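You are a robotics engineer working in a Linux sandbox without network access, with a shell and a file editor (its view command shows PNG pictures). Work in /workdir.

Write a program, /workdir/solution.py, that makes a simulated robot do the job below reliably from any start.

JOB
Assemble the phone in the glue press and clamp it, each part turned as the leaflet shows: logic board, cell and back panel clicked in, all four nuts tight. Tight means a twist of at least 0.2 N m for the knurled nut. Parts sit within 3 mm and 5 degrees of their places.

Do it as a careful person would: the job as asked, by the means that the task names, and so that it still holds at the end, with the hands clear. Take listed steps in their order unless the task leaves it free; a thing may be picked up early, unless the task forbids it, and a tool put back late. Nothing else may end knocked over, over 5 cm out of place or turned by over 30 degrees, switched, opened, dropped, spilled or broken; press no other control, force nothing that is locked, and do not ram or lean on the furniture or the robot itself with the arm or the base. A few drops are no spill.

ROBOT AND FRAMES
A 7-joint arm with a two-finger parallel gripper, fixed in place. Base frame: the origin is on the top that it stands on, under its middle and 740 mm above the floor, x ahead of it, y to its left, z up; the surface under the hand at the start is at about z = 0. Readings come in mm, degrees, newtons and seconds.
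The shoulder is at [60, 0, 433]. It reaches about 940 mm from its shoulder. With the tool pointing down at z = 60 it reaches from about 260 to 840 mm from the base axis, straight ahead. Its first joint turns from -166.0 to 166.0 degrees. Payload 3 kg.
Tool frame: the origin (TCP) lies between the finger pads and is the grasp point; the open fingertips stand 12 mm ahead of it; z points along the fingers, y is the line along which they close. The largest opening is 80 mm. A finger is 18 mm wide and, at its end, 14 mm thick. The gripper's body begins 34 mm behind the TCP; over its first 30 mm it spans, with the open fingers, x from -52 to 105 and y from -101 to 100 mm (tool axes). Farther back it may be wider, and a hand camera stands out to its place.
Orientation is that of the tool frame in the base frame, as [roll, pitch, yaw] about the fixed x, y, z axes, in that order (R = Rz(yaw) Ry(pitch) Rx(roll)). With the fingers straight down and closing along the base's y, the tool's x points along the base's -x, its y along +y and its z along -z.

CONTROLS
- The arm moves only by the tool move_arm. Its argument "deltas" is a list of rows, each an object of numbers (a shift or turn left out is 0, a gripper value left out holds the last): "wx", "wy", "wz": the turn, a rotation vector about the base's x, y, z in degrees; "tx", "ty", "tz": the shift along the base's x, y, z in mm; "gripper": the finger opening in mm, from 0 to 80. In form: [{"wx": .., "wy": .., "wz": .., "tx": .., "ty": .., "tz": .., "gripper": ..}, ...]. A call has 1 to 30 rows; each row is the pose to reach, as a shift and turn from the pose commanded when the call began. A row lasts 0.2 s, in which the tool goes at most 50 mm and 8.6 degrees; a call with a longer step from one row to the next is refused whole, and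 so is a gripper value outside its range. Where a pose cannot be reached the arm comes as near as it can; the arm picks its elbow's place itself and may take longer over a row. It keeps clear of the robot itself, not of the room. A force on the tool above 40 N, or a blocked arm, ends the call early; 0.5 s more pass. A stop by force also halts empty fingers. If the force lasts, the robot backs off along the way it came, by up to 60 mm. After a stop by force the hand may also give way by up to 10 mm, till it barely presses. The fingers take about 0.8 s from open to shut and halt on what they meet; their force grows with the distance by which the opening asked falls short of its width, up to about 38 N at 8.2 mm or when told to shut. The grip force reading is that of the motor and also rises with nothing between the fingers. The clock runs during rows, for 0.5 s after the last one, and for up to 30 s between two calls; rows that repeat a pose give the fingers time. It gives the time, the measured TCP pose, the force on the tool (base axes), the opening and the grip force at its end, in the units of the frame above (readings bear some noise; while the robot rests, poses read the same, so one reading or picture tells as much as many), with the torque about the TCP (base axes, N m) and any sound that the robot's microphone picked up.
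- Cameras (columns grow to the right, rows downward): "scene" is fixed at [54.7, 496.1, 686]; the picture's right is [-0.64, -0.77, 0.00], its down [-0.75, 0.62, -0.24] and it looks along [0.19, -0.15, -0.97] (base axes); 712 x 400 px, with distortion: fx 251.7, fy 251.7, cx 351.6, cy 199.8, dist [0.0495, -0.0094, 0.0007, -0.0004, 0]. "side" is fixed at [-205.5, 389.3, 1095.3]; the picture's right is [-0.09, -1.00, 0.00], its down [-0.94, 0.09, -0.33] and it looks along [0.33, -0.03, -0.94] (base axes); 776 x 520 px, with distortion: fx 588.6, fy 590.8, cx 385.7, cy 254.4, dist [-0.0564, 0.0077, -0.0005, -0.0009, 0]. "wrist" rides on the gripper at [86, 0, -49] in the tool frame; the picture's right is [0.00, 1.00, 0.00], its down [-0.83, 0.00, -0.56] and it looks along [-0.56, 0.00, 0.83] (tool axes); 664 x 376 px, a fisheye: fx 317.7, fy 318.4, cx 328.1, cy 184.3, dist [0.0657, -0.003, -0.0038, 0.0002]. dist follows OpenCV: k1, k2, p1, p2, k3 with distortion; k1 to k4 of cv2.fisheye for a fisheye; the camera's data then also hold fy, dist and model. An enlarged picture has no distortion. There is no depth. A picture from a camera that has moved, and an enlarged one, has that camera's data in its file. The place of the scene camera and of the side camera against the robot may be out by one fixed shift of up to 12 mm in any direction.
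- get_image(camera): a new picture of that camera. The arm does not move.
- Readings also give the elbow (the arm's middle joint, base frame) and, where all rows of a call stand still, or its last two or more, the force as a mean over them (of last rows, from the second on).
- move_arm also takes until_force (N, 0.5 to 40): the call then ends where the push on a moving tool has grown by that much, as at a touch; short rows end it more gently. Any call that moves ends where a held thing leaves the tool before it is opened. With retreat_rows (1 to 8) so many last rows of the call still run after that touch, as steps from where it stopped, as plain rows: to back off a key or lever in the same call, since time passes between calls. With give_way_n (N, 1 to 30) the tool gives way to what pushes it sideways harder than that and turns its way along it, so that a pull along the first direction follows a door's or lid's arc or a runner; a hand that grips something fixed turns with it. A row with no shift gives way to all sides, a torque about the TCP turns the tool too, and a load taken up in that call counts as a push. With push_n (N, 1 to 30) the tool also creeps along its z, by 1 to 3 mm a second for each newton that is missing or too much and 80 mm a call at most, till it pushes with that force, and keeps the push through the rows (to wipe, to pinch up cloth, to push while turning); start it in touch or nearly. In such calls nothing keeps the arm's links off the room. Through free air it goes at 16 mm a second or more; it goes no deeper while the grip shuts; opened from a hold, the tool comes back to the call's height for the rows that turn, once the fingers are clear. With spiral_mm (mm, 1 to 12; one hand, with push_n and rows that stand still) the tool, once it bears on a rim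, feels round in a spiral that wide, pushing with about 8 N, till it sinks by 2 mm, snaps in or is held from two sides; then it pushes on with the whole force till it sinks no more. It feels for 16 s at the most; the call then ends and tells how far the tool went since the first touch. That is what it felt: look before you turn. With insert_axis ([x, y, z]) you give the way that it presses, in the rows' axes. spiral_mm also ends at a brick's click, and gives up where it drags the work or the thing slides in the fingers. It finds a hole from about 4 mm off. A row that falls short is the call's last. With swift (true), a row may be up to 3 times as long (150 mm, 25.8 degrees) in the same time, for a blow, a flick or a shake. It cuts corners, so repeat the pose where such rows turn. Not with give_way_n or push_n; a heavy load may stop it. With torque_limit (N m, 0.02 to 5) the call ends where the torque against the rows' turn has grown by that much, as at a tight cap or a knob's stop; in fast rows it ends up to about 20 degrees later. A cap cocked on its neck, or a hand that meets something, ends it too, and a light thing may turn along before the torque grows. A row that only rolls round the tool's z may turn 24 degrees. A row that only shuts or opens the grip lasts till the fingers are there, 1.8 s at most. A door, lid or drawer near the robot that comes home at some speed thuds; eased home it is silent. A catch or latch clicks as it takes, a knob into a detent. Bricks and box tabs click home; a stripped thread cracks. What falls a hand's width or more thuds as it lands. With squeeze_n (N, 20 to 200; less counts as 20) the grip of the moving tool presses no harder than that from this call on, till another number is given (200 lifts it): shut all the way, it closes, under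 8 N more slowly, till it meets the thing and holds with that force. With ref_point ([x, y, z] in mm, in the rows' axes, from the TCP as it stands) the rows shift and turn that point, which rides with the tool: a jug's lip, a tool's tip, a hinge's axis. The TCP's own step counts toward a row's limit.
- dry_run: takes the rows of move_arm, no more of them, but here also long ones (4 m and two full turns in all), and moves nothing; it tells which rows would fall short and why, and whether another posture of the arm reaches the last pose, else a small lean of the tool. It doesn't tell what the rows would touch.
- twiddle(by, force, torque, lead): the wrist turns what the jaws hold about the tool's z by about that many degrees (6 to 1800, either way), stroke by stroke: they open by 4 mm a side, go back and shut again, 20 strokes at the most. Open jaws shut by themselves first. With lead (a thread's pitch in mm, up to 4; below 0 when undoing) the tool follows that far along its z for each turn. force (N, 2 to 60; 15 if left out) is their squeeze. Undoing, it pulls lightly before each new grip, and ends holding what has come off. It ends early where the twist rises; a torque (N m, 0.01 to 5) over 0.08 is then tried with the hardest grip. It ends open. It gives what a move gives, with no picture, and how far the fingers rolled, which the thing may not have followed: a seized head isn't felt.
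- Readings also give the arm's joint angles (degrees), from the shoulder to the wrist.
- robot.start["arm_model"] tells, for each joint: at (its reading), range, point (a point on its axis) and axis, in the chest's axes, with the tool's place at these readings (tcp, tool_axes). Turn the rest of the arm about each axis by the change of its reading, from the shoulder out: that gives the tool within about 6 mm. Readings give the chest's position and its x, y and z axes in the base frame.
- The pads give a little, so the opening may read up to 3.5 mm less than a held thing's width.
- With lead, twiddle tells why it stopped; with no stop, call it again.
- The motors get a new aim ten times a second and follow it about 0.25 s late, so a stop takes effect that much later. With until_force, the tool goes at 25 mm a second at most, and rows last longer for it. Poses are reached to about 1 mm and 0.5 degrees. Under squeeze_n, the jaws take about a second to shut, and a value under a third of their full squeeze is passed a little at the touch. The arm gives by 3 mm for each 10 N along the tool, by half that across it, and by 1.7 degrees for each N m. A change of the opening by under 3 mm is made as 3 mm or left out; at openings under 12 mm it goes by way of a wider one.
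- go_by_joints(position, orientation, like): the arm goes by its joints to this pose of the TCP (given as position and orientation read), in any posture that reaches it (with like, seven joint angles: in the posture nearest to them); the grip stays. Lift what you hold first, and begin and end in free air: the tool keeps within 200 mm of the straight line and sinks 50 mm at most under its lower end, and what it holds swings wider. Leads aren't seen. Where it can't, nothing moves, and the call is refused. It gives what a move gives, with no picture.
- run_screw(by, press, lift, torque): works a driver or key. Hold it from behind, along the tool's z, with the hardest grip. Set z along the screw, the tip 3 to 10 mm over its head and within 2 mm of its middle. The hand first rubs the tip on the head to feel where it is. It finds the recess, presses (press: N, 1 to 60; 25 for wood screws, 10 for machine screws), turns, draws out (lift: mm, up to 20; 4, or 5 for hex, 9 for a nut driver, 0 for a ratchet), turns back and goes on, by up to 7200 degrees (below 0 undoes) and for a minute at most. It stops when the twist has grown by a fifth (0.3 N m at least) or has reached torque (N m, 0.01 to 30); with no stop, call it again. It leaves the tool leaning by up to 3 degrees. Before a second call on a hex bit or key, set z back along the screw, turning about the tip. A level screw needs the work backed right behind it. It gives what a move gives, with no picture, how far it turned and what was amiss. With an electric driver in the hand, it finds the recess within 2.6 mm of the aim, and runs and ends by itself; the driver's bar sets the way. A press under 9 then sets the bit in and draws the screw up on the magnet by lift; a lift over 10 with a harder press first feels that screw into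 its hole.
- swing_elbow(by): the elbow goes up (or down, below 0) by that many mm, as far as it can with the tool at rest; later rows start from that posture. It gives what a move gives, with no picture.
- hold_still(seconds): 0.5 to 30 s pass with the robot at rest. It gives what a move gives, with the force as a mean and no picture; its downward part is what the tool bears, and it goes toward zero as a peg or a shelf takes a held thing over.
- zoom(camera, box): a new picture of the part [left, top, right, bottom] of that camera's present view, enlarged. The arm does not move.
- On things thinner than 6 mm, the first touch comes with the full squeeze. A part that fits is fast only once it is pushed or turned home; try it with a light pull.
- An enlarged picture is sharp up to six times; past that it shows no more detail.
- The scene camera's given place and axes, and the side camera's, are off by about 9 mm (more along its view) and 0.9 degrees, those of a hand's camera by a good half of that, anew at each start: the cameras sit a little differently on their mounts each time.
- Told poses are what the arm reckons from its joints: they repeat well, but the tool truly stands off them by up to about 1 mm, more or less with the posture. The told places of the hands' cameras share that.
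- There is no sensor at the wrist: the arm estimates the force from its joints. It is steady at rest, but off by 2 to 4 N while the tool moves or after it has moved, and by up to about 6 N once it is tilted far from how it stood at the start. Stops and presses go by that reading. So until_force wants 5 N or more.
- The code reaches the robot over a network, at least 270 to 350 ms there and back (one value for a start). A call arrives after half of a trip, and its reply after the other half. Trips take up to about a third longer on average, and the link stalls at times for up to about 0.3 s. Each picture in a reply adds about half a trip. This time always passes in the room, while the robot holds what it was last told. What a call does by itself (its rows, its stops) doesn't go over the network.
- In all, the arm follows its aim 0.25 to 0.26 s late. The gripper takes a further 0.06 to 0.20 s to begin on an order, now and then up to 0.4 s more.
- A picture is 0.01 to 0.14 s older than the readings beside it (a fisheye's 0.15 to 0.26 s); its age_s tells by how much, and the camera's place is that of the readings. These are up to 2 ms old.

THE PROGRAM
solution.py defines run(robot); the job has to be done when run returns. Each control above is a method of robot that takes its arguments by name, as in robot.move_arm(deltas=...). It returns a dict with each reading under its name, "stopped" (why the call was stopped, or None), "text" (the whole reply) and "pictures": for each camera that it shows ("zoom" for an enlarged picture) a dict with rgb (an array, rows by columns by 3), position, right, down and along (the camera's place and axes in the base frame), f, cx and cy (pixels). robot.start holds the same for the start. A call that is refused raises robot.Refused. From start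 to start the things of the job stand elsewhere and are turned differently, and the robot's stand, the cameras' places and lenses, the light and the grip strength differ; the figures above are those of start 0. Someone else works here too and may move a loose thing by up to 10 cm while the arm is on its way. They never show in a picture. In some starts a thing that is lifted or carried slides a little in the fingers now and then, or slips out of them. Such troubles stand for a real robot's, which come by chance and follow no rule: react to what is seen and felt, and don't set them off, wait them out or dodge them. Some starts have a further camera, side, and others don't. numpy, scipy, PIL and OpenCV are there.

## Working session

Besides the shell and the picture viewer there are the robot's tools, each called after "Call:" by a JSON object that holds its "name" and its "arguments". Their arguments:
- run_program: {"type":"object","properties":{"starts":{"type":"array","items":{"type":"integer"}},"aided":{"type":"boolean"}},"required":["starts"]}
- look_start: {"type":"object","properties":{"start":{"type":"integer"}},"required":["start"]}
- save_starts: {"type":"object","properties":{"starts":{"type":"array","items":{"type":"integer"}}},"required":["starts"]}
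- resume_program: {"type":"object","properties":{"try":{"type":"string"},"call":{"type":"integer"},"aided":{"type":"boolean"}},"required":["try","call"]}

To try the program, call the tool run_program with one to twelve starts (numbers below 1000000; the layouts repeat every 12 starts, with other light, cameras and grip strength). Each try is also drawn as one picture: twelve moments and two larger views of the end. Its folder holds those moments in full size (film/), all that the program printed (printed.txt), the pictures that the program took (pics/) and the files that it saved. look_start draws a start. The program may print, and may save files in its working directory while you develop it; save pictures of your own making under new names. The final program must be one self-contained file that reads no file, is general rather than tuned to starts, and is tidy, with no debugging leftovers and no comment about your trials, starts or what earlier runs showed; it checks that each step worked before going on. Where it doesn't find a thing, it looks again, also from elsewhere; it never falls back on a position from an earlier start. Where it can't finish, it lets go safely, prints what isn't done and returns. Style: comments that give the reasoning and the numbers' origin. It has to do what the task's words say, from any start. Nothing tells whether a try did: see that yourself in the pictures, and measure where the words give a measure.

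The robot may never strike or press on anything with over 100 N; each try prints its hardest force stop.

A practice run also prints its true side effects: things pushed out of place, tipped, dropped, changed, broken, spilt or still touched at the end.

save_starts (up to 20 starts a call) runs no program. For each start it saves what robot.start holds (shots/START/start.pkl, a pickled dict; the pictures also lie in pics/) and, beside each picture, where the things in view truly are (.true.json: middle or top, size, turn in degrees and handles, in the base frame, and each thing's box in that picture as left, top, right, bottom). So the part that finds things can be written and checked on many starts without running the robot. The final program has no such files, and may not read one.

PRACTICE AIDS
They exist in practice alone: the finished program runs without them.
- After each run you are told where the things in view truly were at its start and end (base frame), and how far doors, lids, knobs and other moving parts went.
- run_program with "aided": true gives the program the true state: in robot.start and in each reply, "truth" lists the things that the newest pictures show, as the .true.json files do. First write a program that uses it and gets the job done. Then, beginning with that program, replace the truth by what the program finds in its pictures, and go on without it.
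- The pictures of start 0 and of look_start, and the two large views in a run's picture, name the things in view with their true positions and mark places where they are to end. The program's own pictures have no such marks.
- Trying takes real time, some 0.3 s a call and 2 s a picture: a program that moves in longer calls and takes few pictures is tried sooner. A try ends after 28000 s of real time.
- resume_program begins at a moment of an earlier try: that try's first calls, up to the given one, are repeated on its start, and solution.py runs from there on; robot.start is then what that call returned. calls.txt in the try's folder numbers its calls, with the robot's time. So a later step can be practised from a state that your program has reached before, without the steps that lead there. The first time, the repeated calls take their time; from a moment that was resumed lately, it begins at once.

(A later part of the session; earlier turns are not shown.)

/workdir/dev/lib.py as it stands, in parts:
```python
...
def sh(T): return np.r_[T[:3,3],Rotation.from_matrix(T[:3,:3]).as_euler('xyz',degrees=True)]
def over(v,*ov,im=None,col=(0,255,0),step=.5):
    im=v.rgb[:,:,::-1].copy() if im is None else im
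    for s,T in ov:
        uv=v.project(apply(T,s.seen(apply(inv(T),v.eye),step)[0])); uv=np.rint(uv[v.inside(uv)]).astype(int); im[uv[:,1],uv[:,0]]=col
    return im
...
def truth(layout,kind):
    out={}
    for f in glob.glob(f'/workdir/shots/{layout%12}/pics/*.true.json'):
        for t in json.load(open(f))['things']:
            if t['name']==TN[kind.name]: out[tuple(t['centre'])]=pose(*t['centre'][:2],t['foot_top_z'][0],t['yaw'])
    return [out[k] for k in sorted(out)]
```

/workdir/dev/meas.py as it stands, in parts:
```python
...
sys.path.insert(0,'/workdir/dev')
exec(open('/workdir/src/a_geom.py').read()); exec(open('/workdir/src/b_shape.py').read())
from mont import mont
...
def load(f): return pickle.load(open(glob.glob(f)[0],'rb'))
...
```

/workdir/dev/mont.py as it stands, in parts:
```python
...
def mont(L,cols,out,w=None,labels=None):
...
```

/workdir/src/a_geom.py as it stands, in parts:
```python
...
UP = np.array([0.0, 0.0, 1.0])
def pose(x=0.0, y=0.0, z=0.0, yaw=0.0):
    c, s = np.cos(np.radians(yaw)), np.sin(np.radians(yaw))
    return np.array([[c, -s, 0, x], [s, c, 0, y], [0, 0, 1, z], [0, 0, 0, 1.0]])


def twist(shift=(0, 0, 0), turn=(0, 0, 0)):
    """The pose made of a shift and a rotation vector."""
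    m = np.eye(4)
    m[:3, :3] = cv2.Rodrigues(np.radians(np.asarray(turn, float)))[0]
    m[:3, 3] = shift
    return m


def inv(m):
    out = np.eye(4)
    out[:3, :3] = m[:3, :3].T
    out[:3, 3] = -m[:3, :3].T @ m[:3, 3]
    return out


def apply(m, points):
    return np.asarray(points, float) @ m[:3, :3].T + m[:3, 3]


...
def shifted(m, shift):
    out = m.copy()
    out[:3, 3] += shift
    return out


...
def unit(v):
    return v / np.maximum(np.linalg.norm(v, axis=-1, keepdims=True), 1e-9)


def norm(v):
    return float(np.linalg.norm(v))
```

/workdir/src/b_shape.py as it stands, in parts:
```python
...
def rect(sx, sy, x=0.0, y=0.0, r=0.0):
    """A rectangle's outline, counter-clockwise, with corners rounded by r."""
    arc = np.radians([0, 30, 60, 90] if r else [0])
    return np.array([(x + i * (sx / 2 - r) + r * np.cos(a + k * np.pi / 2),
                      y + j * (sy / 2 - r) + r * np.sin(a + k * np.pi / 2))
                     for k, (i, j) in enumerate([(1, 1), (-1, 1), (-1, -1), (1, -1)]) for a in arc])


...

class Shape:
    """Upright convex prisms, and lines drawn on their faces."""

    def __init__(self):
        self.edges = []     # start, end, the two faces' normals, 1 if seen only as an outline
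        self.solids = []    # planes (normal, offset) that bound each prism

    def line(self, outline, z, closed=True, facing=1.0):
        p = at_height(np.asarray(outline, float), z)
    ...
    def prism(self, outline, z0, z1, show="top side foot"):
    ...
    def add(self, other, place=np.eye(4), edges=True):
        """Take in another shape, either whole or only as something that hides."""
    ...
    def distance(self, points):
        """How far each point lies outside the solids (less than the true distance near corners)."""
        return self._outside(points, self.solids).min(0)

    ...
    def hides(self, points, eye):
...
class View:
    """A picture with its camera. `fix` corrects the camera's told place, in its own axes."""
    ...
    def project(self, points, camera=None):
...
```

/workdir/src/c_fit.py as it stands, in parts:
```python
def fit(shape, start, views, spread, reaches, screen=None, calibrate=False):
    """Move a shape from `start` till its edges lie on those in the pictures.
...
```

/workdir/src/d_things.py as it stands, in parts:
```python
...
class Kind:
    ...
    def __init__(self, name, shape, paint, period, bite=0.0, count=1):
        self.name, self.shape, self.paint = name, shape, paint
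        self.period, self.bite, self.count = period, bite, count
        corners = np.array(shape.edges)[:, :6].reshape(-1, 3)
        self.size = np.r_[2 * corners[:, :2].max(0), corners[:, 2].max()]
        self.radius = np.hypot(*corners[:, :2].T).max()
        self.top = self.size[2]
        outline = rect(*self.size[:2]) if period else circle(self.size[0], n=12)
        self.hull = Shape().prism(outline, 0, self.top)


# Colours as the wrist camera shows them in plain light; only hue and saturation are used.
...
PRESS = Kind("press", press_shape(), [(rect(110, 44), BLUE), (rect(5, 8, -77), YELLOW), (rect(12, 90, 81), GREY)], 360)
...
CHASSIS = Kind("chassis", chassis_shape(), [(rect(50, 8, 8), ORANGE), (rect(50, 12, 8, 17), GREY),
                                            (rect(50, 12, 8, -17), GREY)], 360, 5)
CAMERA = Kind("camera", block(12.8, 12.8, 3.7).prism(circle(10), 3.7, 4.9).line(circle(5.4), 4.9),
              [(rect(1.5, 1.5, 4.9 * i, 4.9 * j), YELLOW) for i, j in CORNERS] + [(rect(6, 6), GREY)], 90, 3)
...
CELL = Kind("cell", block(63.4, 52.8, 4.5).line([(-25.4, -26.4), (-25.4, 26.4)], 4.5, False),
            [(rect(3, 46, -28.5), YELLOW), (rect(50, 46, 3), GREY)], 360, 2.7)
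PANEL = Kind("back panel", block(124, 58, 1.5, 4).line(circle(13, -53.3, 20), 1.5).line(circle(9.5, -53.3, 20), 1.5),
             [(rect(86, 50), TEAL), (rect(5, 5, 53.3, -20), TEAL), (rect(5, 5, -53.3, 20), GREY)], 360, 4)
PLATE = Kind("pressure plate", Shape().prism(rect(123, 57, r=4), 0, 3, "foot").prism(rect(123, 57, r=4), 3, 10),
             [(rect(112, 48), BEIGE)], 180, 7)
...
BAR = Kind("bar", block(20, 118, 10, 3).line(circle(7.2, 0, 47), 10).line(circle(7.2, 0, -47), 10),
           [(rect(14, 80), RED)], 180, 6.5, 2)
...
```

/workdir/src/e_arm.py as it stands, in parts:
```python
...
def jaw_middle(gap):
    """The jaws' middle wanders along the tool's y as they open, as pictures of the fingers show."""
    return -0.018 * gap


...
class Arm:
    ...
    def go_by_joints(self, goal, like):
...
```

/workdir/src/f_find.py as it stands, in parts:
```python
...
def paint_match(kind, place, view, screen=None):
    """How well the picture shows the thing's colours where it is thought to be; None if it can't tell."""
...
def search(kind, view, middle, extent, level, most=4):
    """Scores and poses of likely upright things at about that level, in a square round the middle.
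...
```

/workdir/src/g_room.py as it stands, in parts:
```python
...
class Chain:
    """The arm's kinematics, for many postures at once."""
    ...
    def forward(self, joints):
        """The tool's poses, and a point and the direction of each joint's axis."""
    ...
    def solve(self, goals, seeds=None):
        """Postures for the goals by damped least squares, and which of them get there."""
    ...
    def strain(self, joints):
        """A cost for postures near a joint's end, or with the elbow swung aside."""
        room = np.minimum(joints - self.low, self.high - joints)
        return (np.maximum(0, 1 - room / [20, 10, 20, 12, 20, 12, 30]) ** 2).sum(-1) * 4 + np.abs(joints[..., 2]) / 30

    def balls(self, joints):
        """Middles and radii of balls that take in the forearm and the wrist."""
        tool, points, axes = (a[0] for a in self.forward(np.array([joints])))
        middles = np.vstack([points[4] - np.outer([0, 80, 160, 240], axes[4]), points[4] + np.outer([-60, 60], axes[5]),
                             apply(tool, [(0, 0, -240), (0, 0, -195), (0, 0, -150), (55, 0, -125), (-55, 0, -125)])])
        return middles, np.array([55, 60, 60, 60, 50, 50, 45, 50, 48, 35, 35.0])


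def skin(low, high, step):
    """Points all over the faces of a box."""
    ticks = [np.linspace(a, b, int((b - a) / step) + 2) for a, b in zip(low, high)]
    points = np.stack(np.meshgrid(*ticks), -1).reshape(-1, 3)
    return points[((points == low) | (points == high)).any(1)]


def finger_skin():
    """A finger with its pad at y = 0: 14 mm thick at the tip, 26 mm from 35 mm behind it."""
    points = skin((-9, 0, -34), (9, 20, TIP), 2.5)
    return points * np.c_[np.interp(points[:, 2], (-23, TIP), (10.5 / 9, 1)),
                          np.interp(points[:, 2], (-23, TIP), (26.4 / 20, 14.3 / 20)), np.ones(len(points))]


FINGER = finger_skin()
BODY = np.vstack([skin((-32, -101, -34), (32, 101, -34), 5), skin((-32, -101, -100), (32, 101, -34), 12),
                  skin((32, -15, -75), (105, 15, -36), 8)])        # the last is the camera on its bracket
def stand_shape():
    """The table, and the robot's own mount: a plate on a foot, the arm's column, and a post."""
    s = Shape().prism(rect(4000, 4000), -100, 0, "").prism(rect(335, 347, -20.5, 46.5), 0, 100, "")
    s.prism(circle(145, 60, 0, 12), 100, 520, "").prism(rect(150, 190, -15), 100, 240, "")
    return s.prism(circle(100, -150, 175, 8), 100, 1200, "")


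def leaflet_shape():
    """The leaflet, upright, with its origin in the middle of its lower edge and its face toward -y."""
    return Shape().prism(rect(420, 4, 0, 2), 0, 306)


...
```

```bash
cd /workdir && cat dev/p1.py dev/p2.py dev/p3.py dev/mont.py dev/t1.py; ls shots/0 shots/0/pics; python3 - <<'E'
import json
d=json.load(open('/workdir/shots/0/pics/'+sorted(__import__('os').listdir('/workdir/shots/0/pics'))[2]))
print(json.dumps(d)[:3000])
E
```

```text
import pickle
np.set_printoptions(precision=2,suppress=True,linewidth=150)
N=[0]
def save(v,tag,*ov):
    im=v.rgb[:,:,::-1].copy()
    for sh,T in ov:
        for u in v.project(apply(T,sh.seen(apply(inv(T),v.eye),.5)[0])):
            if v.inside(u): im[int(round(u[1])),int(round(u[0]))]=(0,255,0)
    N[0]+=1; cv2.imwrite(f'v{N[0]:02d}_{tag}.png',im); pickle.dump((v.rgb,v.told,v.camera,v.f,v.centre),open(f'v{N[0]:02d}_{tag}.pkl','wb'))
def sh(T): return np.r_[T[:3,3],Rotation.from_matrix(T[:3,:3]).as_euler('xyz',degrees=True)]
def say(a,tag):
    r=a.reply; t=r['text']; extra=[l for l in t.split('\n') if l.split(':')[0] not in ('mean force','time','position','orientation','ft_force','wrist_torque','finger_gap','grasp_force','joint angles','elbow','chest position','chest axes',"joints allow a turn about the tool's z of")]
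    print(tag,'| t',r['time'],'z',r['position'][2],'err',a.tcp[:3,3]-a.aim[:3,3],'F',r['ft_force'],'gap',r['finger_gap'],r['grasp_force'],[e[:60] if e.startswith('stopped in') else e for e in extra])
def like(G):
    b=np.degrees(np.arctan2(G[1,3],G[0,3]-60)); y=np.degrees(np.arctan2(G[1,1],G[0,1]))+90
    return [b,20,0,120,0,40,wrap(b-y+180+45)-45]
def viewpose(p,yaw,d,pitch):
    H=hand((0,0,0),yaw,pitch); C=H@CAMERA; return shifted(H,np.array(p)-C[:3,3]-d*C[:3,2])
def travel(a,G,h=130):
    up=lambda T:shifted(T,UP*max(0,h-T[2,3]))
    a.move(up(a.aim),rest=0)
    if not a.go_by_joints(up(G),like(G)): print('refused'); a.move(up(G))
    a.move(G)
def calibrate(a,P):
    V=[]; y0=yaw_of(P); c=apply(P,(0,0,20))
    for yaw,d,pitch in[(0,330,0),(-90,220,0),(-90,220,34),(0,200,34),(70,220,20),(0,190,-5)]:
        travel(a,viewpose(c,y0+yaw,d,pitch),200); V.append(a.look(c,230))
    P,s=fit(PRESS,P,V,(10,10,.5,.1,.1,5),(8,6,4,3,2,1.5,1,.6,.5),calibrate=True)
    a.fix=inv(V[0].told)@V[0].camera; print('press',sh(P),s,'fix',sh(a.fix))
    for v in V: save(v,'cal',(PRESS,P))
    return P
TN={'chassis':'phone chassis','camera':'rear camera','buzzer':'buzzer motor','speaker':'ringer speaker','port board':'port board','logic board':'logic board','cell':'pouch cell','back panel':'back panel','pressure plate':'pressure plate','bar':'clamp bar','sleeve':'stop sleeve','nut':'knurled nut'}
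import json,glob
def truth(layout,kind):
    out={}
    for f in glob.glob(f'/workdir/shots/{layout}/pics/*.true.json'):
        for t in json.load(open(f))['things']:
            if t['name']==TN[kind]: out[tuple(t['centre'])]=pose(*t['centre'][:2],t['foot_top_z'][0]-.4,t['yaw'])
    return [out[k] for k in sorted(out)]
def screen(a): return Shape().add(finger_screen(a.gap),a.tcp,False)
def size(kind):
    e=np.array(SHAPES[kind].edges)[:,:3]; return e.max(0)-e.min(0)
def pick(a,kind,T,yaw,off,tip,w,squeeze=None):
    S=SHAPES[kind]; fld=max(size(kind)[:2])*1.3+25
    G=lambda T:pose(*T[:3,3],yaw_of(T))@hand((*off,tip+TIP),yaw)
    travel(a,shifted(G(T),UP*130)); a.grip(min(80,w+30)); v1=a.look(T[:3,3],fld); s1=screen(a)
    T,s=fit(S,T,[v1],(3,3,.1,.2,.2,3),(3,2,1,.6),s1)
    a.move(shifted(G(T),UP*35)); v2=a.look(T[:3,3],fld)
    T1=T; T,s=fit(S,T,[v1,v2],(1,1,.2,.2,.2,2),(1.5,1,.6,.4),screen(a)); print(kind,'at',sh(T),round(s,2),'first',T1[:3,3]-T[:3,3]); save(v2,kind,(S,T))
    a.move(shifted(G(T),UP*10),gap=w+7,rest=3); a.move(G(T),step=4); say(a,' down')
    a.grip(0,**({'squeeze_n':squeeze} if squeeze else {})); say(a,' grip'); H=inv(a.tcp)@T
    a.move(shifted(a.aim,UP*50),step=15)
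    return H
def inhand(a,kind,H):
    T0=a.tcp@H; v=a.look(T0[:3,3],max(size(kind)[:2])*1.2+20)
    T,s=fit(SHAPES[kind],T0,[v],(1,1,.1,2,2,2),(2,1.5,1,.6,.4),screen(a)); print(' in hand',sh(inv(T0)@T),round(s,2)); save(v,'held',(SHAPES[kind],T))
    return inv(a.tcp)@T
def settle(a,G):
    c=np.zeros(3)
    for k in range(4):
        a.move(shifted(G,c),step=3,until_force=8); e=a.tcp[:3,3]-G[:3,3]; say(a,f' settle {e}')
        if a.reply['stopped'] or norm(e[:2])<.25 or k==3: break
        c-=.8*e; a.move(shifted(G,UP*3+c),rest=0)
def place(a,kind,H,P,seat,drop,w,built):
    S=SHAPES[kind]; G=lambda:shifted(P@seat,UP*drop)@inv(H)
    hov=lambda:shifted(G(),UP*(max(35,64-seat[2,3]-drop) if kind in('chassis','bar','sleeve','nut','back panel','pressure plate','cell') else 25))
    a.move(shifted(a.aim,UP*(110-a.aim[2,3])),shifted(G(),UP*(110-G()[2,3])),hov())
    H=inhand(a,kind,H)
    v=a.look(apply(P,seat[:3,3]),150); sc=screen(a).add(S,a.tcp@H,False)
    P0=P; P,s=fit(built,P,[v],(.7,.7,.05,.05,.05,.2),(1.5,1,.6,.4),sc); print(' press',sh(inv(P0)@P),round(s,2)); save(v,'target',(built,P))
    a.move(shifted(G(),UP*(hov()[2,3]-G()[2,3]-3)),rest=0); settle(a,G())
    a.grip(w+3.5); say(a,' open'); a.move(shifted(a.aim,UP*50),step=15,gap=None); a.grip(min(80,w+30))
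    return P
def check(a,kind,P,seat,built):
    S=SHAPES[kind]; v=a.look(apply(P,seat[:3,3]),max(size(kind)[:2])*1.3+30)
    T,s=fit(S,P@seat,[v],(1,1,1,3,3,3),(2,1.5,1,.6,.4),screen(a).add(built,P,False)); print(' lies',sh(inv(P@seat)@T),round(s,2)); save(v,'lies',(S,T))
    return T
def click(a,P,at,yaw,f=25):
    H=P@hand((at[0],at[1],at[2]+TIP+5),yaw); a.move(shifted(H,UP*25),gap=0,rest=3); a.move(H)
    a.move(shifted(H,-UP*8),step=1,until_force=5); say(a,' touch')
    a.move(shifted(a.aim,-UP*12),step=1,until_force=f); say(a,' push'); a.move(shifted(H,UP*40))
def run(robot):
    a=Arm(robot); P=calibrate(a,pose(445,119,0,-135))
    a.fix=a.fix@twist(inv(CAMERA)[:3,:3]@(0,0,-.55)); P=shifted(P,UP*.55); pickle.dump((P,a.fix),open('/workdir/dev/cal.pkl','wb'))
    built=Shape().add(PRESS)
    for kind,xy,z,yaw,off,tip,w,drop in [('chassis',(0,0),15,0,(0,0),3,58,0.3),('buzzer',(-35.25,20),18,-90,(0,-3),2.3,17.2,.6),('camera',(-53,20),18,-90,(0,0),1.7,12.8,11.4),
        ('speaker',(50.8,-16.5),18,-90,(0,0),2.3,17.1,10.8),('port board',(50.8,11.25),18,-90,(0,0),-.3,17.1,13.4),('logic board',(-43,-7.75),18,0,(9.6,6),2.4,20,.5)]:
        H=pick(a,kind,truth(11,kind)[0],yaw,off,tip,w); seat=pose(*xy,z)
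        P=place(a,kind,H,P,seat,drop,w,built); check(a,kind,P,seat,built); built.add(SHAPES[kind],seat)
    click(a,P,(-43,-7.75,22.4),0); check(a,kind,P,seat,Shape().add(PRESS))
def run(robot):
    P,fix=pickle.load(open('/workdir/dev/cal.pkl','rb')); robot.start['pictures']=robot.get_image(camera='wrist')['pictures']
    a=Arm(robot); a.fix=fix; k='nut'
    def tr(): return [(t['centre'],t['yaw']) for t in robot.get_image(camera='wrist')['truth'] if t['name']=='knurled nut' and t['centre'][2]>40]
    H=hand((385.2,125.7,62),yaw_of(a.tcp@np.diag([1,-1,-1,1]))+144); print(tr())
    for s in range(6):
        a.move(H,gap=33); a.grip(0); 
        for j in range(2):
            a.move(a.aim@twist(turn=(0,0,72)),rest=2,torque_limit=.35); print(s,a.reply['time'],a.reply['wrist_torque'],a.reply['ft_force'],a.tcp[2,3],a.joints[6],a.reply['stopped'],a.reply.get("heard")); 
            if a.reply['stopped']: break
        a.grip(33); print(tr())
import sys,cv2,numpy as np
def mont(L,cols,out,w=None,labels=None):
    L=[cv2.imread(i) if isinstance(i,str) else i for i in L]
    if w: L=[cv2.resize(i,(w,int(i.shape[0]*w/i.shape[1])),interpolation=cv2.INTER_AREA if w<i.shape[1] else cv2.INTER_CUBIC) for i in L]
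    H=max(i.shape[0] for i in L); W=max(i.shape[1] for i in L)
    rows=(len(L)+cols-1)//cols; M=np.zeros((rows*H,cols*W,3),np.uint8)
    for k,i in enumerate(L):
        if i.ndim==2: i=cv2.cvtColor(i,cv2.COLOR_GRAY2BGR)
        y,x=k//cols*H,k%cols*W; M[y:y+i.shape[0],x:x+i.shape[1]]=i
        if labels: cv2.putText(M,str(labels[k]),(x+3,y+14),0,.45,(0,255,255),1)
    cv2.imwrite(out,M)
if __name__=='__main__':
    mont(sys.argv[3:],int(sys.argv[1]),'/workdir/v/a.png',int(sys.argv[2]) or None,[s.split('/')[-1][:-4] for s in sys.argv[3:]])
exec(open('/workdir/dev/lib.py').read())
st=load('shots/8/start.pkl'); R=Room(st); C=R.chain; R.unknown=Shape()
p=load('runs/006*/C0.pkl'); print(C.forward(np.array([p['q']]))[0][0][:3,3],p['tp']); print(len(FINGER),len(BODY))
O=R.obstacles()
t=time.time()
for z in (27,65,110):
  for pitch in (0,10,20,30,45):
    G=[hand((60+r*np.cos(-1),r*np.sin(-1),z),np.degrees(-1)+180,pitch) for r in range(120,300,10)]
    q,ok=C.solve(G); k=ok.argmax(); print(z,pitch,120+10*k,q[k].round(),round(R.slack(O,G[k],30,q[k]),1))
for z in (27,100,200):
  for pitch in (0,-8,-16,-24,-32):
    G=[hand((60+r,0,z),180,pitch) for r in range(880,700,-2)]
    q,ok=C.solve(G); k=ok.argmax(); print(z,pitch,880-2*k,q[k].round(),end=' ; ')
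  print()
print(time.time()-t)
v=View(load('runs/008*/b.pkl')); print(search(PRESS,v,(238,-91),400,0,1)); T,s=fit(PRESS.shape,pose(238,-91,0,-90),[v],(10,10,5,.5,.5,3),(10,6,4,2,1)); print(sh(T),s)
shots/0:
pics
start.pkl

shots/0/pics:
000_scene.json
000_scene.png
000_scene.true.json
000_side.json
000_side.png
000_side.true.json
000_wrist.json
000_wrist.png
000_wrist.true.json
{"time_s": 0.0, "things": [{"name": "phone chassis", "centre": [252.0, 654.0, 20.0], "size": [124.0, 58.0, 8.0], "yaw": -77.0, "tilt": 0, "foot_top_z": [16.0, 24.0], "box": [226, 221, 277, 274]}, {"name": "rear camera", "centre": [97.0, 659.0, 18.0], "size": [13.0, 13.0, 5.0], "yaw": -77.0, "tilt": 0, "foot_top_z": [16.0, 21.0], "box": [283, 294, 291, 303]}, {"name": "buzzer motor", "centre": [111.0, 600.0, 18.0], "size": [17.0, 13.0, 4.0], "yaw": -77.0, "tilt": 0, "foot_top_z": [16.0, 20.0], "box": [299, 273, 307, 282]}, {"name": "ringer speaker", "centre": [151.0, 671.0, 18.0], "size": [17.0, 20.0, 5.0], "yaw": -77.0, "tilt": 0, "foot_top_z": [16.0, 21.0], "box": [264, 279, 275, 290]}, {"name": "port board", "centre": [169.0, 614.0, 18.0], "size": [17.0, 30.0, 4.0], "yaw": -77.0, "tilt": 0, "foot_top_z": [16.0, 20.0], "box": [279, 256, 292, 270]}, {"name": "pressure plate", "centre": [351.0, 190.0, 21.0], "size": [123.0, 57.0, 10.0], "yaw": -90.0, "tilt": 0, "foot_top_z": [16.0, 26.0], "box": [345, 97, 389, 136]}, {"name": "clamp bar", "centre": [228.0, 230.0, 21.0], "size": [20.0, 118.0, 10.0], "yaw": -90.0, "tilt": 0, "foot_top_z": [16.0, 26.0], "box": [368, 138, 401, 173]}, {"name": "clamp bar", "centre": [228.0, 160.0, 21.0], "size": [20.0, 118.0, 10.0], "yaw": -90.0, "tilt": 0, "foot_top_z": [16.0, 26.0], "box": [387, 124, 421, 158]}, {"name": "stop sleeve", "centre": [326.0, -76.0, 12.0],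 "size": [15.0, 15.0, 23.0], "yaw": 137.0, "tilt": 0, "foot_top_z": [0.0, 23.0], "box": [435, 69, 443, 78]}, {"name": "stop sleeve", "centre": [296.0, 285.0, 12.0], "size": [15.0, 15.0, 23.0], "yaw": 148.0, "tilt": 0, "foot_top_z": [0.0, 23.0], "box": [351, 147, 356, 155]}, {"name": "stop sleeve", "centre": [299.0, 123.0, 20.0], "size": [15.0, 15.0, 23.0], "yaw": 136.0, "tilt": 0, "foot_top_z": [8.0, 31.0], "box": [393, 112, 400, 121]}, {"name": "stop sleeve", "centre": [65.0, 328.0, 12.0], "size": [15.0, 15.0, 23.0], "yaw": 145.0, "tilt": 0, "foot_top_z": [0.0, 23.0], "box": [393, 220, 401, 227]}, {"name": "logic board", "centre": [86.0, 728.0, 18.0], "size": [33.0, 37.0, 4.0], "yaw": -77.0, "tilt": 0, "foot_top_z": [16.0, 20.0], "box": [254, 312, 276, 335]}, {"name": "pouch cell", "centre": [79.0, 803.0, 18.0], "size": [63.0, 53.0, 5.0], "yaw": -77.0, "tilt": 0, "foot_top_z": [16.0, 21.0], "box": [220, 329, 258, 371]}, {"name": "back panel", "centre": [216.0, 809.0, 17.0], "size": [124.0, 58.0, 2.0], "yaw": -77.0, "tilt": 0, "foot_top_z": [16.0, 18.0], "box": [178, 273, 233, 332]}, {"name": "knurled nut", "centre": [51.0, 241.0, 7.0], "size": [26.0, 26.0, 13.0], "yaw": 12.0, "tilt": 0, "foot_top_z": [0.0, 13.0], "box": [419, 202, 430, 212]}]}
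```

View /workdir/start0/pics/000_side.png

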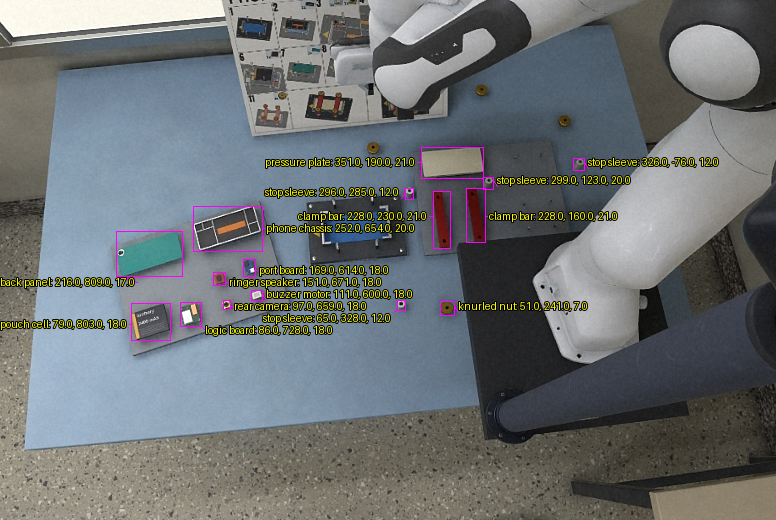

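```bash
cd /workdir && ls shots/*/pics/*side.png; python3 dev/mont.py 3 660 $(for i in 0 1 2 3 4 5 6 7 8 9 10 11; do echo shots/$i/pics/000_scene.png; done)
```

```text
shots/0/pics/000_side.png
shots/1/pics/000_side.png
shots/10/pics/000_side.png
shots/11/pics/000_side.png
shots/2/pics/000_side.png
shots/3/pics/000_side.png
shots/4/pics/000_side.png
shots/5/pics/000_side.png
shots/6/pics/000_side.png
shots/7/pics/000_side.png
shots/8/pics/000_side.png
shots/9/pics/000_side.png
```

View /workdir/v/a.png

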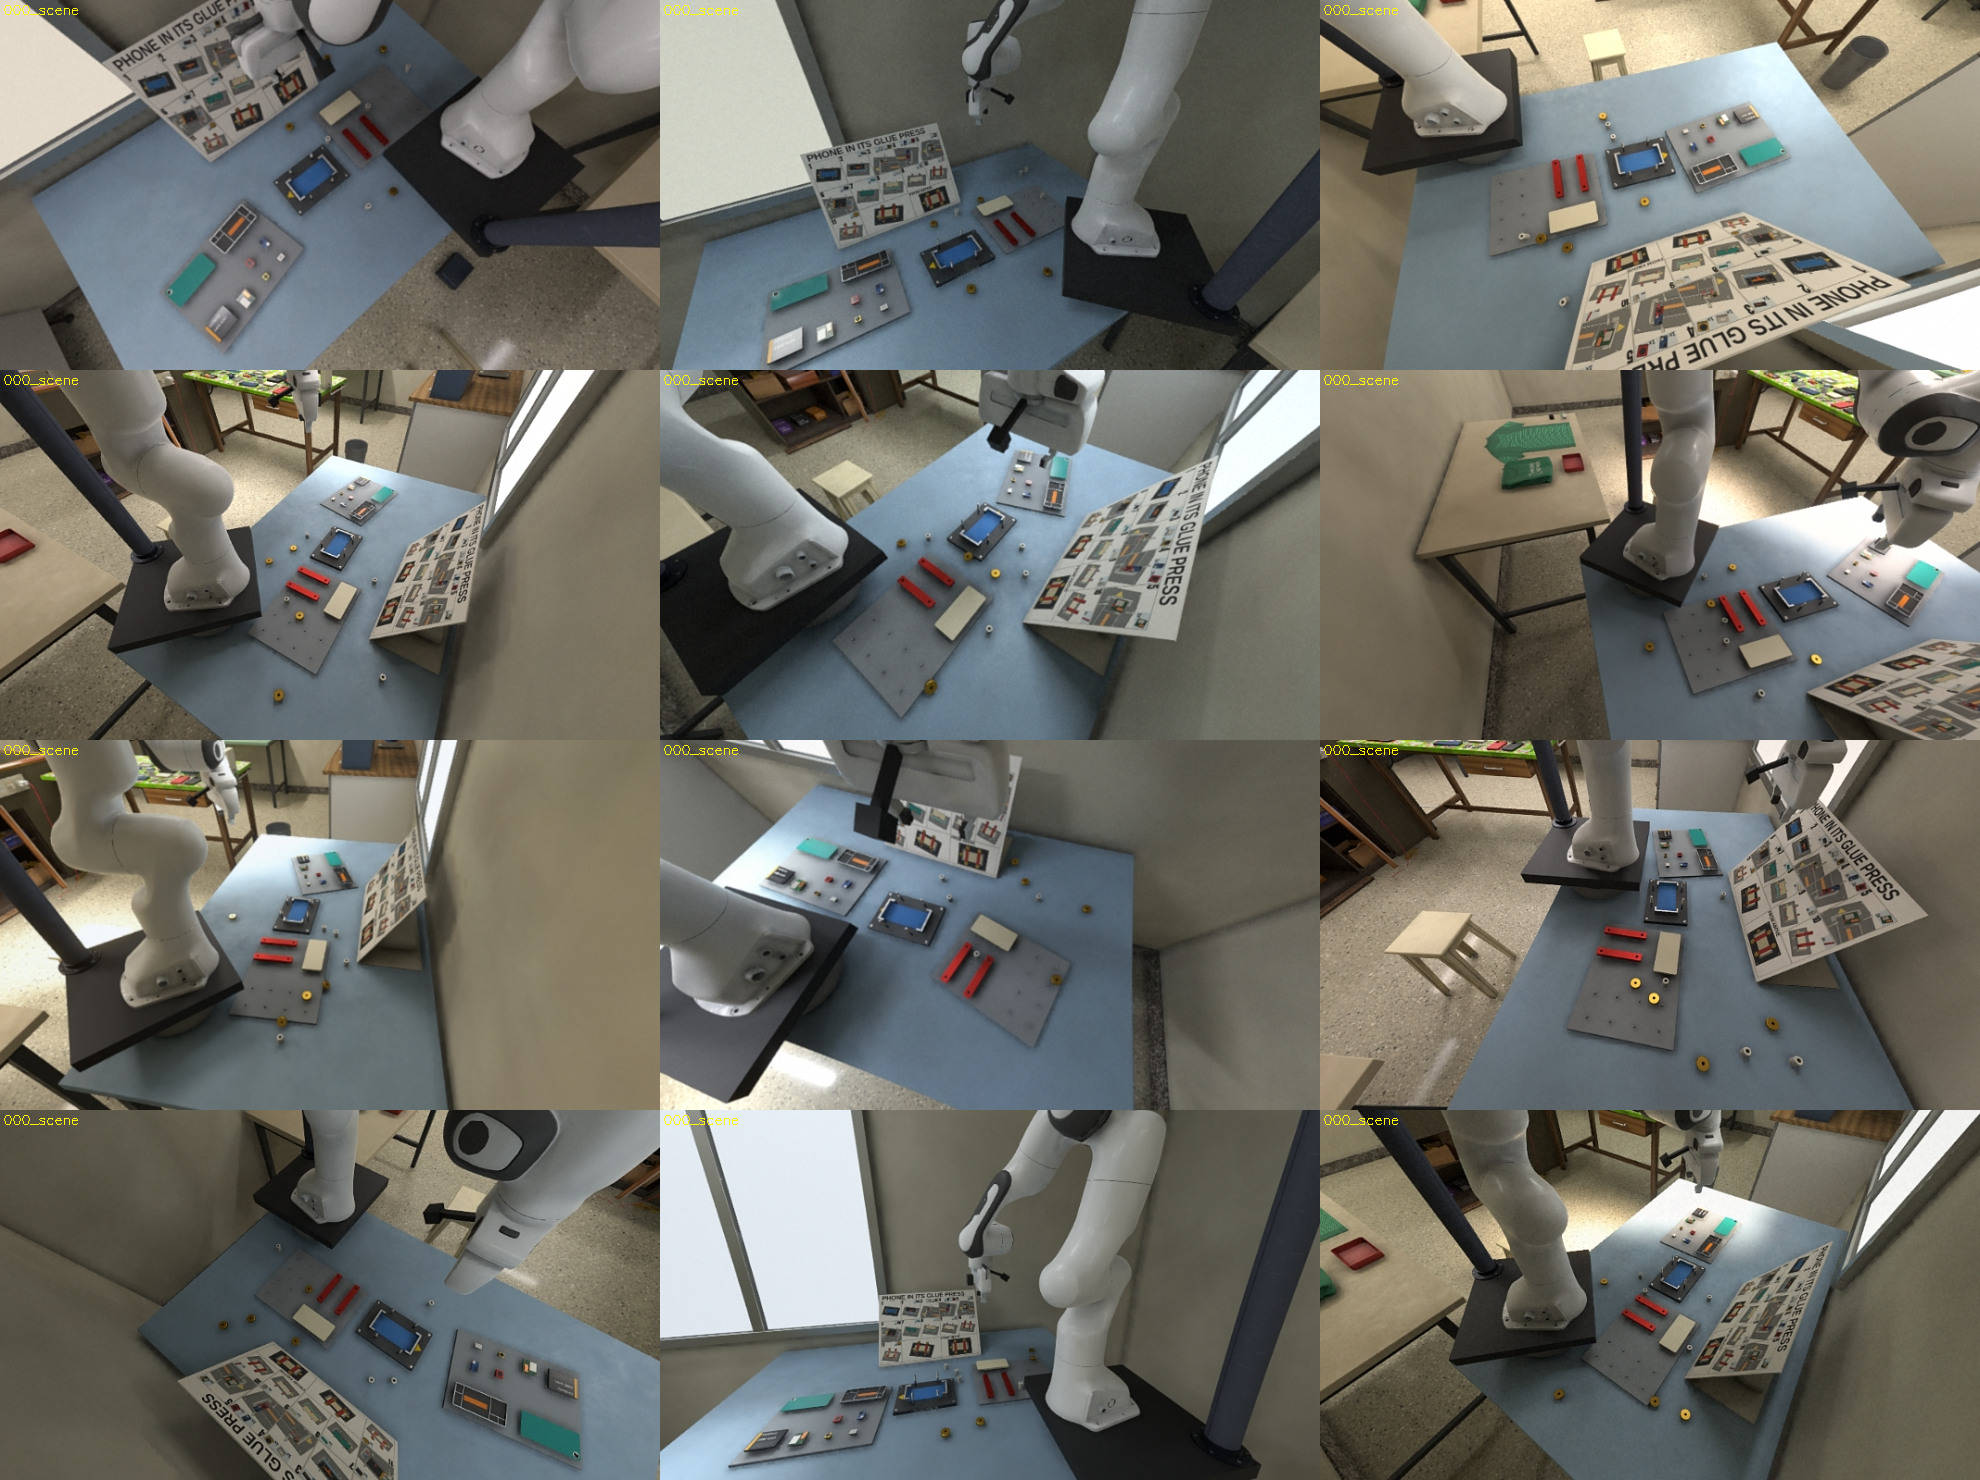

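```bash
cd /workdir && python3 dev/t1.py 2>&1 | head -3; ls runs/013_start11 runs/013_start11/film runs/013_start11/pics | head -60; python3 - <<'E'
exec(open('/workdir/dev/lib.py').read())
P={0:(234,408,-90),2:(450,-230,180),9:(450,-230,180),10:(450,-230,180),4:(400,-228,180),7:(240,-196,-90),8:(238,-91,-90)}
for L in range(12):
    p=P.get(L,(445.5,119.5,-135)); T=pose(p[0],p[1],0,p[2])
    st=load(f'shots/{L}/start.pkl')
    pl=truth(L,PLATE); ch=truth(L,CHASSIS)
    s=f'{L} tcp {np.round(apply(inv(T),st["position"]))}'
    if pl: s+=f' plate {sh(inv(T)@pl[0])[[0,1,5]].round()} bars {[sh(inv(pl[0])@b)[[0,1]].round().tolist() for b in truth(L,BAR)]}'
    if ch: s+=f' chassis {sh(inv(T)@ch[0])[[0,1,5]].round()} '+str([sh(inv(ch[0])@truth(L,k)[0])[[0,1]].round().tolist() for k in (CAMERA,CELL,PANEL) if truth(L,k)])
    print(s)
E
```

```text
[710.34 192.14  81.13] [710.6 192.   81.3]
792 1880
27 0 240 [-60.  43.   4. 167.   5. -31.  -5.] -14.9
runs/013_start11:
calls.txt
film
film.png
pics
printed.txt
solution.py
v01_n.pkl
v01_n.png
v02_n.pkl
v02_n.png
v03_n.pkl
v03_n.png
v04_n.pkl
v04_n.png
v05_n.pkl
v05_n.png
v06_n.pkl
v06_n.png
v07_n.pkl
v07_n.png

runs/013_start11/film:
00_432s.png
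01_454s.png
02_507s.png
03_535s.png
04_563s.png
05_594s.png
06_662s.png
07_744s.png
08_808s.png
09_878s.png
10_1022s.png
11_1023s.png

runs/013_start11/pics:
487_wrist.json
487_wrist.png
488_zoom.json
488_zoom.png
490_zoom.json
490_zoom.png
493_zoom.json
493_zoom.png
496_zoom.json
496_zoom.png
499_zoom.json
499_zoom.png
502_zoom.json
502_zoom.png
505_zoom.json
505_zoom.png
0 tcp [100. 141. 271.] plate [218. 117.   0.] bars [[30.0, -123.0], [-40.0, -123.0]] chassis [-246.   18.   13.] [[-40.0, -150.0], [-184.0, -135.0], [-159.0, -0.0]]
1 tcp [258. 292. 290.] plate [209. 121.   0.] bars [[30.0, -124.0], [-40.0, -124.0]] chassis [-241.   93.   -3.] [[-40.0, -151.0], [-185.0, -135.0], [-160.0, 0.0]]
2 tcp [ -68. -443.  325.] plate [210. 121.   0.] bars [[30.0, -123.0], [-40.0, -123.0]] chassis [-202.   88.    6.] [[-39.0, -150.0], [-184.0, -135.0], [-160.0, -0.0]]
3 tcp [-143. -211.  366.] plate [209. 121.   0.] bars [[30.0, -124.0], [-40.0, -123.0]] chassis [-238.    3.  -11.] [[-42.0, -149.0], [-186.0, -133.0], [-160.0, 2.0]]
4 tcp [-30.  82. 277.] plate [239. 120.   0.] bars [[29.0, -123.0], [-41.0, -122.0]] chassis [-257.  113.   21.] [[-41.0, -150.0], [-186.0, -134.0], [-160.0, 0.0]]
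5 tcp [ -6.  37. 324.] plate [209. 124.  -1.] bars [[30.0, -123.0], [-40.0, -123.0]] chassis [-286.  107.   21.] [[-41.0, -149.0], [-186.0, -134.0], [-160.0, 1.0]]
6 tcp [-124. -259.  300.] plate [199. 107.   2.] bars [[30.0, -123.0], [-40.0, -123.0]] chassis [-264.  128.   24.] [[-40.0, -149.0], [-185.0, -134.0], [-160.0, 1.0]]
7 tcp [160.  33. 333.] plate [264.  16. -15.] bars [[31.0, -123.0], [-39.0, -123.0]] chassis [-239.  129.   -3.] [[-41.0, -150.0], [-186.0, -134.0], [-160.0, 1.0]]
8 tcp [-79. 247. 270.] plate [213.   3.  -5.] bars [[30.0, -123.0], [-39.0, -123.0]] chassis [-209.  133.   10.] [[-42.0, -150.0], [-186.0, -134.0], [-160.0, 1.0]]
9 tcp [-14. -88. 306.] plate [210. 121.   0.] bars [[30.0, -123.0], [-40.0, -123.0]] chassis [-263.   37.   14.] [[-40.0, -150.0], [-185.0, -134.0], [-160.0, 1.0]]
10 tcp [214. 142. 301.] plate [250. 108.  -2.] bars [[30.0, -123.0], [-40.0, -123.0]] chassis [-196.   32.   -3.] [[-38.0, -150.0], [-184.0, -136.0], [-159.0, -0.0]]
11 tcp [-131.  -54.  294.] plate [209. 121.   0.] bars [[30.0, -124.0], [-40.0, -124.0]] chassis [-207.   23.    0.] [[-40.0, -151.0], [-185.0, -136.0], [-160.0, 0.0]]
```

```bash
cd /workdir && python3 - <<'E'
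import re
s=open('src/g_room.py').read()
i=s.index('def leaflet_shape')
s=s[:i]+'''SHEET = twist(turn=(-28.2, 0, 0))      # the leaflet, 420 x 306 mm, leans back so on its easel
LEAFLET = Shape().add(Shape().prism(rect(420, 2, 0, 1), 0, 306), SHEET)
EASEL = Shape().add(Shape().prism(np.array([(-2, 0), (175, 0), (175, 275), (143, 275)]), -214, 214, ""),
                    twist(turn=np.full(3, 120 / 3 ** 0.5)), False)


class Thing:
    def __init__(self, kind, place):
        self.kind, self.place = kind, place
        self.seat = None        # its place in the press, once it is built in

    @property
    def middle(self):
        return apply(self.place, (0, 0, self.kind.top / 2))


class Room:
    def __init__(self, start):
        self.chain = Chain(start)
        self.stand = stand_shape()
        self.beyond = Shape().prism(rect(4000, 4000), 0, 300, "")       # till the leaflet is found, keep above it
        self.press = None
        self.things = []

    def obstacles(self, without=None):
        s = Shape().add(self.stand, edges=False).add(self.beyond, edges=False)
        if self.press is not None:
            s.add(PRESS.shape, self.press, False)
        for thing in self.things:
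            if thing is not without:
                s.add(thing.kind.shape if thing.kind is CHASSIS else thing.kind.hull, thing.place, False)
        return s

    def slack(self, obstacles, tool, gap, joints=None, load=None):
        """The least room round the hand, the forearm and a load (points in the tool frame).

        The farther from the fingertips, the more is kept spare.
        """
        fingers = np.vstack([(FINGER + (0, gap / 2, 0)) * (1, side, 1) for side in (1, -1)]) + (0, jaw_middle(gap), 0)
        least = min(obstacles.least(apply(tool, fingers)), obstacles.least(apply(tool, BODY)) - 1.5)
        if load is not None:
            least = min(least, obstacles.least(apply(tool, load)))
        if joints is not None:
            middles, radii = self.chain.balls(joints)
            least = min(least, (obstacles.distance(middles) - radii).min() - 5)
        return least
'''
open('src/g_room.py','w').write(s)
E
cat > src/h_pilot.py <<'E'
# ----------------------------------------------------------------------------
# Getting about: routes through the joints' space, and places to look from.
# ----------------------------------------------------------------------------


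class Trouble(Exception):
    """A step did not work."""


class Pilot:
    def __init__(self, arm, room):
        self.arm, self.room, self.chain = arm, room, room.chain
        self.held = None        # the thing in the fingers
        self.hold = None        # its pose in the tool frame

    def ranked(self, tools, costs, seeds=None):
        """The numbers and postures of the poses that the arm reaches, the cheapest first."""
        joints, there = self.chain.solve(tools, seeds)
        costs = costs + self.chain.strain(joints) + np.abs(joints - self.arm.joints).max(1) / 150
        return [(k, joints[k]) for k in np.argsort(costs) if there[k]]

    def vias(self, start, end):
        """Postures about halfway, lifted and drawn in or out, the smallest detour first."""
        ends = self.chain.forward(np.array([start, end]))[0][:, :3, 3]
        middle = (start + end) / 2
        tool = self.chain.forward(middle[None])[0][0]
        out = np.r_[tool[:2, 3] - self.chain.shoulder[:2], 0]
        tools = np.array([shifted(tool, unit(out) * (r - norm(out)) + UP * (ends[:, 2].max() + lift - tool[2, 3]))
                          for r in (norm(out), 0.8 * norm(out), 330, 420) for lift in (10, 60, 130, 250)])
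        joints, there = self.chain.solve(tools, middle)
        detour = np.linalg.norm(tools[:, None, :3, 3] - ends, axis=2).sum(1)
        return [joints[k] for k in np.argsort(detour) if there[k]]

    def routes(self, start, end, clear, depth):
        if clear(start, end):
            yield [end]
        for via in self.vias(start, end) if depth else ():
            first = clear(via, via) and next(self.routes(start, via, clear, depth - 1), None)
            second = first and next(self.routes(via, end, clear, depth - 1), None)
            if second:
                yield first + second

    def travel(self, goal, joints):
        """Go to the pose, in that posture, round all that is known to be in the way."""
        arm, obstacles = self.arm, self.room.obstacles(self.held)
        load = apply(self.hold, self.held.kind.skin) if self.held else None
        refused = []

        def slacks(postures):
            tools = self.chain.forward(postures)[0]
            return (self.room.slack(obstacles, tool, arm.gap, q, load) for tool, q in zip(tools, postures))

        def clear(a, b):
            share = np.linspace(0, 1, int(np.abs(b - a).max() / 3) + 2)[:, None]
            postures = a + (b - a) * share
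            path = self.chain.forward(postures)[0][:, :3, 3]
            # go_by_joints refuses to stray by 200 mm or to sink by 50.
            stray = np.linalg.norm(path - path[0] - (path[-1] - path[0]) * share, axis=1).max()
            return (stray < 170 and path[:, 2].min() > min(path[0, 2], path[-1, 2]) - 40
                    and not any(np.allclose(np.r_[a, b], leg, atol=1) for leg in refused)
                    and all(slack >= spare for slack in slacks(postures)))

        for _ in range(5):
            start = arm.joints
            spare = min(9, *slacks(np.array([start, joints]))) - 1
            route = next((r for depth in (0, 1, 2) for r in self.routes(start, joints, clear, depth)), [])
            for stop in route:
                leg = np.r_[arm.joints, stop]
                if not arm.go_by_joints(goal if stop is joints else self.chain.forward(stop[None])[0][0], stop):
                    if arm.reply["stopped"]:
                        raise Trouble("stopped on the way: " + arm.reply["stopped"])
                    refused.append(leg)
                    break
            else:
                return bool(route)
        return False

    def go_to_first(self, tools, costs, good=lambda tool: True):
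        """Travel to the cheapest of the poses that is free."""
        obstacles, tries = self.room.obstacles(self.held), 0
        for k, joints in self.ranked(tools, costs):
            if good(tools[k]) and self.room.slack(obstacles, tools[k], self.arm.gap, joints) > 12:
                tries += 1
                if self.travel(tools[k], joints):
                    return True
                if tries == 3:
                    break
        return False

    def go_to_see(self, point, distance, slant=0, pitches=(0, 15, 30), cost=lambda tool: 0):
        """Bring the camera to that distance from the point, to look down on it at about that slant."""
        tools, costs = [], []
        for lean, bearing in [(0, 0)] + [(s, b) for s in (15, 30, 45) for b in range(0, 360, 45)]:
            sight = (pose(yaw=bearing) @ twist(turn=(0, lean, 0)))[:3, 2]
            for turned in (hand((0, 0, 0), yaw, pitch) for yaw in range(0, 360, 30) for pitch in pitches):
                camera = turned @ MOUNT
                right, down, along = -sight @ camera[:3, :3]
                # The fingers come into the picture 17 degrees below its middle.
                if abs(right) < 0.4 and -0.6 < down < 0.1:
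                    tools.append(shifted(turned, point + distance * sight - camera[:3, 3]))
                    costs.append(abs(lean - slant) / 10 + 4 * (1 - along) + cost(tools[-1]))
        walls = Shape().add(self.room.stand, edges=False)
        if self.room.press is not None:
            walls.add(self.room.beyond, edges=False)
        in_sight = walls.distance(point[None])[0] < 1
        return self.go_to_first(tools, np.array(costs),
                                lambda tool: in_sight or not walls.hides(point[None], (tool @ MOUNT)[:3, 3])[0])
E
python3 - <<'E'
s=open('/workdir/src/g_room.py').read()
i=s.index('def skin('); j=s.index('def finger_skin')
sk=s[i:j]; s=s[:i]+s[j:]
open('/workdir/src/g_room.py','w').write(s)
b=open('/workdir/src/b_shape.py').read()
b=b.replace('class Shape:',sk+'class Shape:',1); open('/workdir/src/b_shape.py','w').write(b)
d=open('/workdir/src/d_things.py').read()
d=d.replace("        self.hull = Shape().prism(outline, 0, self.top)\n","        self.hull = Shape().prism(outline, 0, self.top)\n        self.skin = skin(self.size * (-0.5, -0.5, 0), self.size * (0.5, 0.5, 1), 5)\n")
open('/workdir/src/d_things.py','w').write(d)
E
python3 - <<'E'
exec(open('/workdir/dev/lib.py').read())
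print(EASEL.distance(np.array([[0,100,50.],[0,0,100],[220,100,50],[0,145,270]])))
PP={0:(234,408,-90),2:(450,-230,180),9:(450,-230,180),10:(450,-230,180),4:(400,-228,180),7:(240,-196,-90),8:(238,-91,-90)}
for L in range(12):
    st=load(f'shots/{L}/start.pkl'); t=time.time(); c=[]
    for n,p in st['pictures'].items():
        v=View(p)
        for s,T in search(PRESS,v,(300,0),1800,0,2):
            for f in (0,180): c.append((round(s*(paint_match(PRESS,T@pose(yaw=f),v) or .1),2),n,sh(T@pose(yaw=f))[[0,1,5]].round().tolist()))
    print(L,PP.get(L,(445.5,119.5,-135)),sorted(c)[::-1][:4],round(time.time()-t,1))
E
```

```text
[-50.    44.87   6.    -4.1 ]
0 (234, 408, -90) [(0.67, 'scene', [228.0, 408.0, -91.0]), (0.65, 'side', [240.0, 408.0, -91.0]), (0.23, 'side', [240.0, 408.0, 89.0]), (0.22, 'scene', [228.0, 408.0, 89.0])] 0.3
1 (445.5, 119.5, -135) [(0.65, 'side', [436.0, 116.0, -135.0]), (0.59, 'scene', [444.0, 120.0, -135.0]), (0.23, 'side', [436.0, 116.0, 45.0]), (0.21, 'wrist', [452.0, 116.0, -135.0])] 0.4
2 (450, -230, 180) [(0.61, 'scene', [456.0, -216.0, 180.0]), (0.6, 'side', [464.0, -248.0, 180.0]), (0.29, 'wrist', [448.0, -236.0, 178.0]), (0.22, 'side', [464.0, -248.0, 0.0])] 0.2
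3 (445.5, 119.5, -135) [(0.71, 'side', [440.0, 112.0, -135.0]), (0.63, 'wrist', [444.0, 132.0, -135.0]), (0.25, 'side', [440.0, 112.0, 45.0]), (0.22, 'wrist', [444.0, 132.0, 45.0])] 0.3
4 (400, -228, 180) [(0.62, 'side', [400.0, -228.0, 180.0]), (0.48, 'wrist', [400.0, -228.0, 178.0]), (0.47, 'wrist', [400.0, -228.0, -2.0]), (0.22, 'side', [400.0, -228.0, 0.0])] 0.3
5 (445.5, 119.5, -135) [(0.59, 'side', [444.0, 112.0, -135.0]), (0.55, 'wrist', [456.0, 120.0, -135.0]), (0.21, 'wrist', [456.0, 120.0, 45.0]), (0.21, 'side', [444.0, 112.0, 45.0])] 0.3
6 (445.5, 119.5, -135) [(0.66, 'side', [452.0, 116.0, -135.0]), (0.56, 'wrist', [444.0, 124.0, -135.0]), (0.25, 'side', [452.0, 116.0, 45.0]), (0.21, 'wrist', [444.0, 124.0, 45.0])] 0.2
7 (240, -196, -90) [(0.33, 'wrist', [236.0, -200.0, -91.0]), (0.22, 'scene', [248.0, -200.0, 89.0]), (0.22, 'scene', [248.0, -200.0, -91.0]), (0.2, 'side', [232.0, -192.0, -89.0])] 0.3
8 (238, -91, -90) [(0.43, 'side', [240.0, -92.0, -91.0]), (0.22, 'side', [240.0, -92.0, 89.0]), (0.22, 'scene', [224.0, -104.0, -89.0]), (0.19, 'scene', [224.0, -104.0, 91.0])] 0.3
9 (450, -230, 180) [(0.64, 'side', [444.0, -228.0, 180.0]), (0.63, 'scene', [460.0, -232.0, 180.0]), (0.5, 'wrist', [456.0, -240.0, -2.0]), (0.49, 'wrist', [456.0, -240.0, 178.0])] 0.2
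10 (450, -230, 180) [(0.67, 'side', [456.0, -232.0, 180.0]), (0.51, 'scene', [440.0, -224.0, 178.0]), (0.23, 'side', [456.0, -232.0, 0.0]), (0.22, 'wrist', [444.0, -228.0, 180.0])] 0.2
11 (445.5, 119.5, -135) [(0.65, 'side', [456.0, 116.0, -135.0]), (0.45, 'wrist', [448.0, 112.0, -135.0]), (0.42, 'wrist', [448.0, 112.0, 45.0]), (0.23, 'side', [456.0, 116.0, 45.0])] 0.3
```

```bash
cd /workdir && python3 - <<'E'
exec(open('/workdir/dev/lib.py').read())
PP={0:(234,408,-90),2:(450,-230,180),9:(450,-230,180),10:(450,-230,180),4:(400,-228,180),7:(240,-196,-90),8:(238,-91,-90)}
ims=[]
for L in (3,4,5,6,7,11):
    st=load(f'shots/{L}/start.pkl'); v=View(st['pictures']['scene'])
    for s,T in search(PRESS,v,(300,0),1800,0,2):
        T2,sup=fit(PRESS.shape,T,[v],(10,10,.5,.2,.2,3),(8,5,3,2))
        print(L,round(s,2),sh(T)[[0,1,5]],sh(T2)[[0,1,5]],round(sup,2),[round(paint_match(PRESS,T2@pose(yaw=f),v) or 0,2) for f in (0,180)])
    p=PP.get(L,(445.5,119.5,-135)); u=v.project(np.array([p[0],p[1],10.])).astype(int)
    im=over(v,(PRESS.shape,pose(p[0],p[1],0,p[2])),step=6); ims.append(im[u[1]-50:u[1]+50,u[0]-60:u[0]+60])
mont(ims,3,'v/a.png',400)
E
```

```text
3 0.61 [ 448.    128.   -134.67] [ 445.43  129.35 -134.78] 0.88 [0.34, 0.34]
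4 0.6 [ 392.   -224.     -0.33] [ 392.3  -222.64    0.78] 0.85 [0.34, 0.34]
4 0.2 [ 916. -620.   13.] [ 916.42 -620.15   13.06] 0.36 [0.21, 0.22]
5 0.62 [ 436.    128.   -134.67] [ 434.92  127.52 -135.66] 0.79 [0.34, 0.34]
6 0.56 [456.   100.    43.33] [454.6   97.11  44.44] 0.77 [0.31, 0.33]
7 0.64 [ 248.   -200.    -91.33] [ 249.62 -198.29  -91.31] 0.77 [0.35, 0.35]
7 0.17 [304.    32.   173.33] [304.55  34.28 173.2 ] 0.42 [0.16, 0.15]
11 0.59 [460.   124.    43.33] [458.66 125.91  43.11] 0.82 [0.34, 0.34]
```

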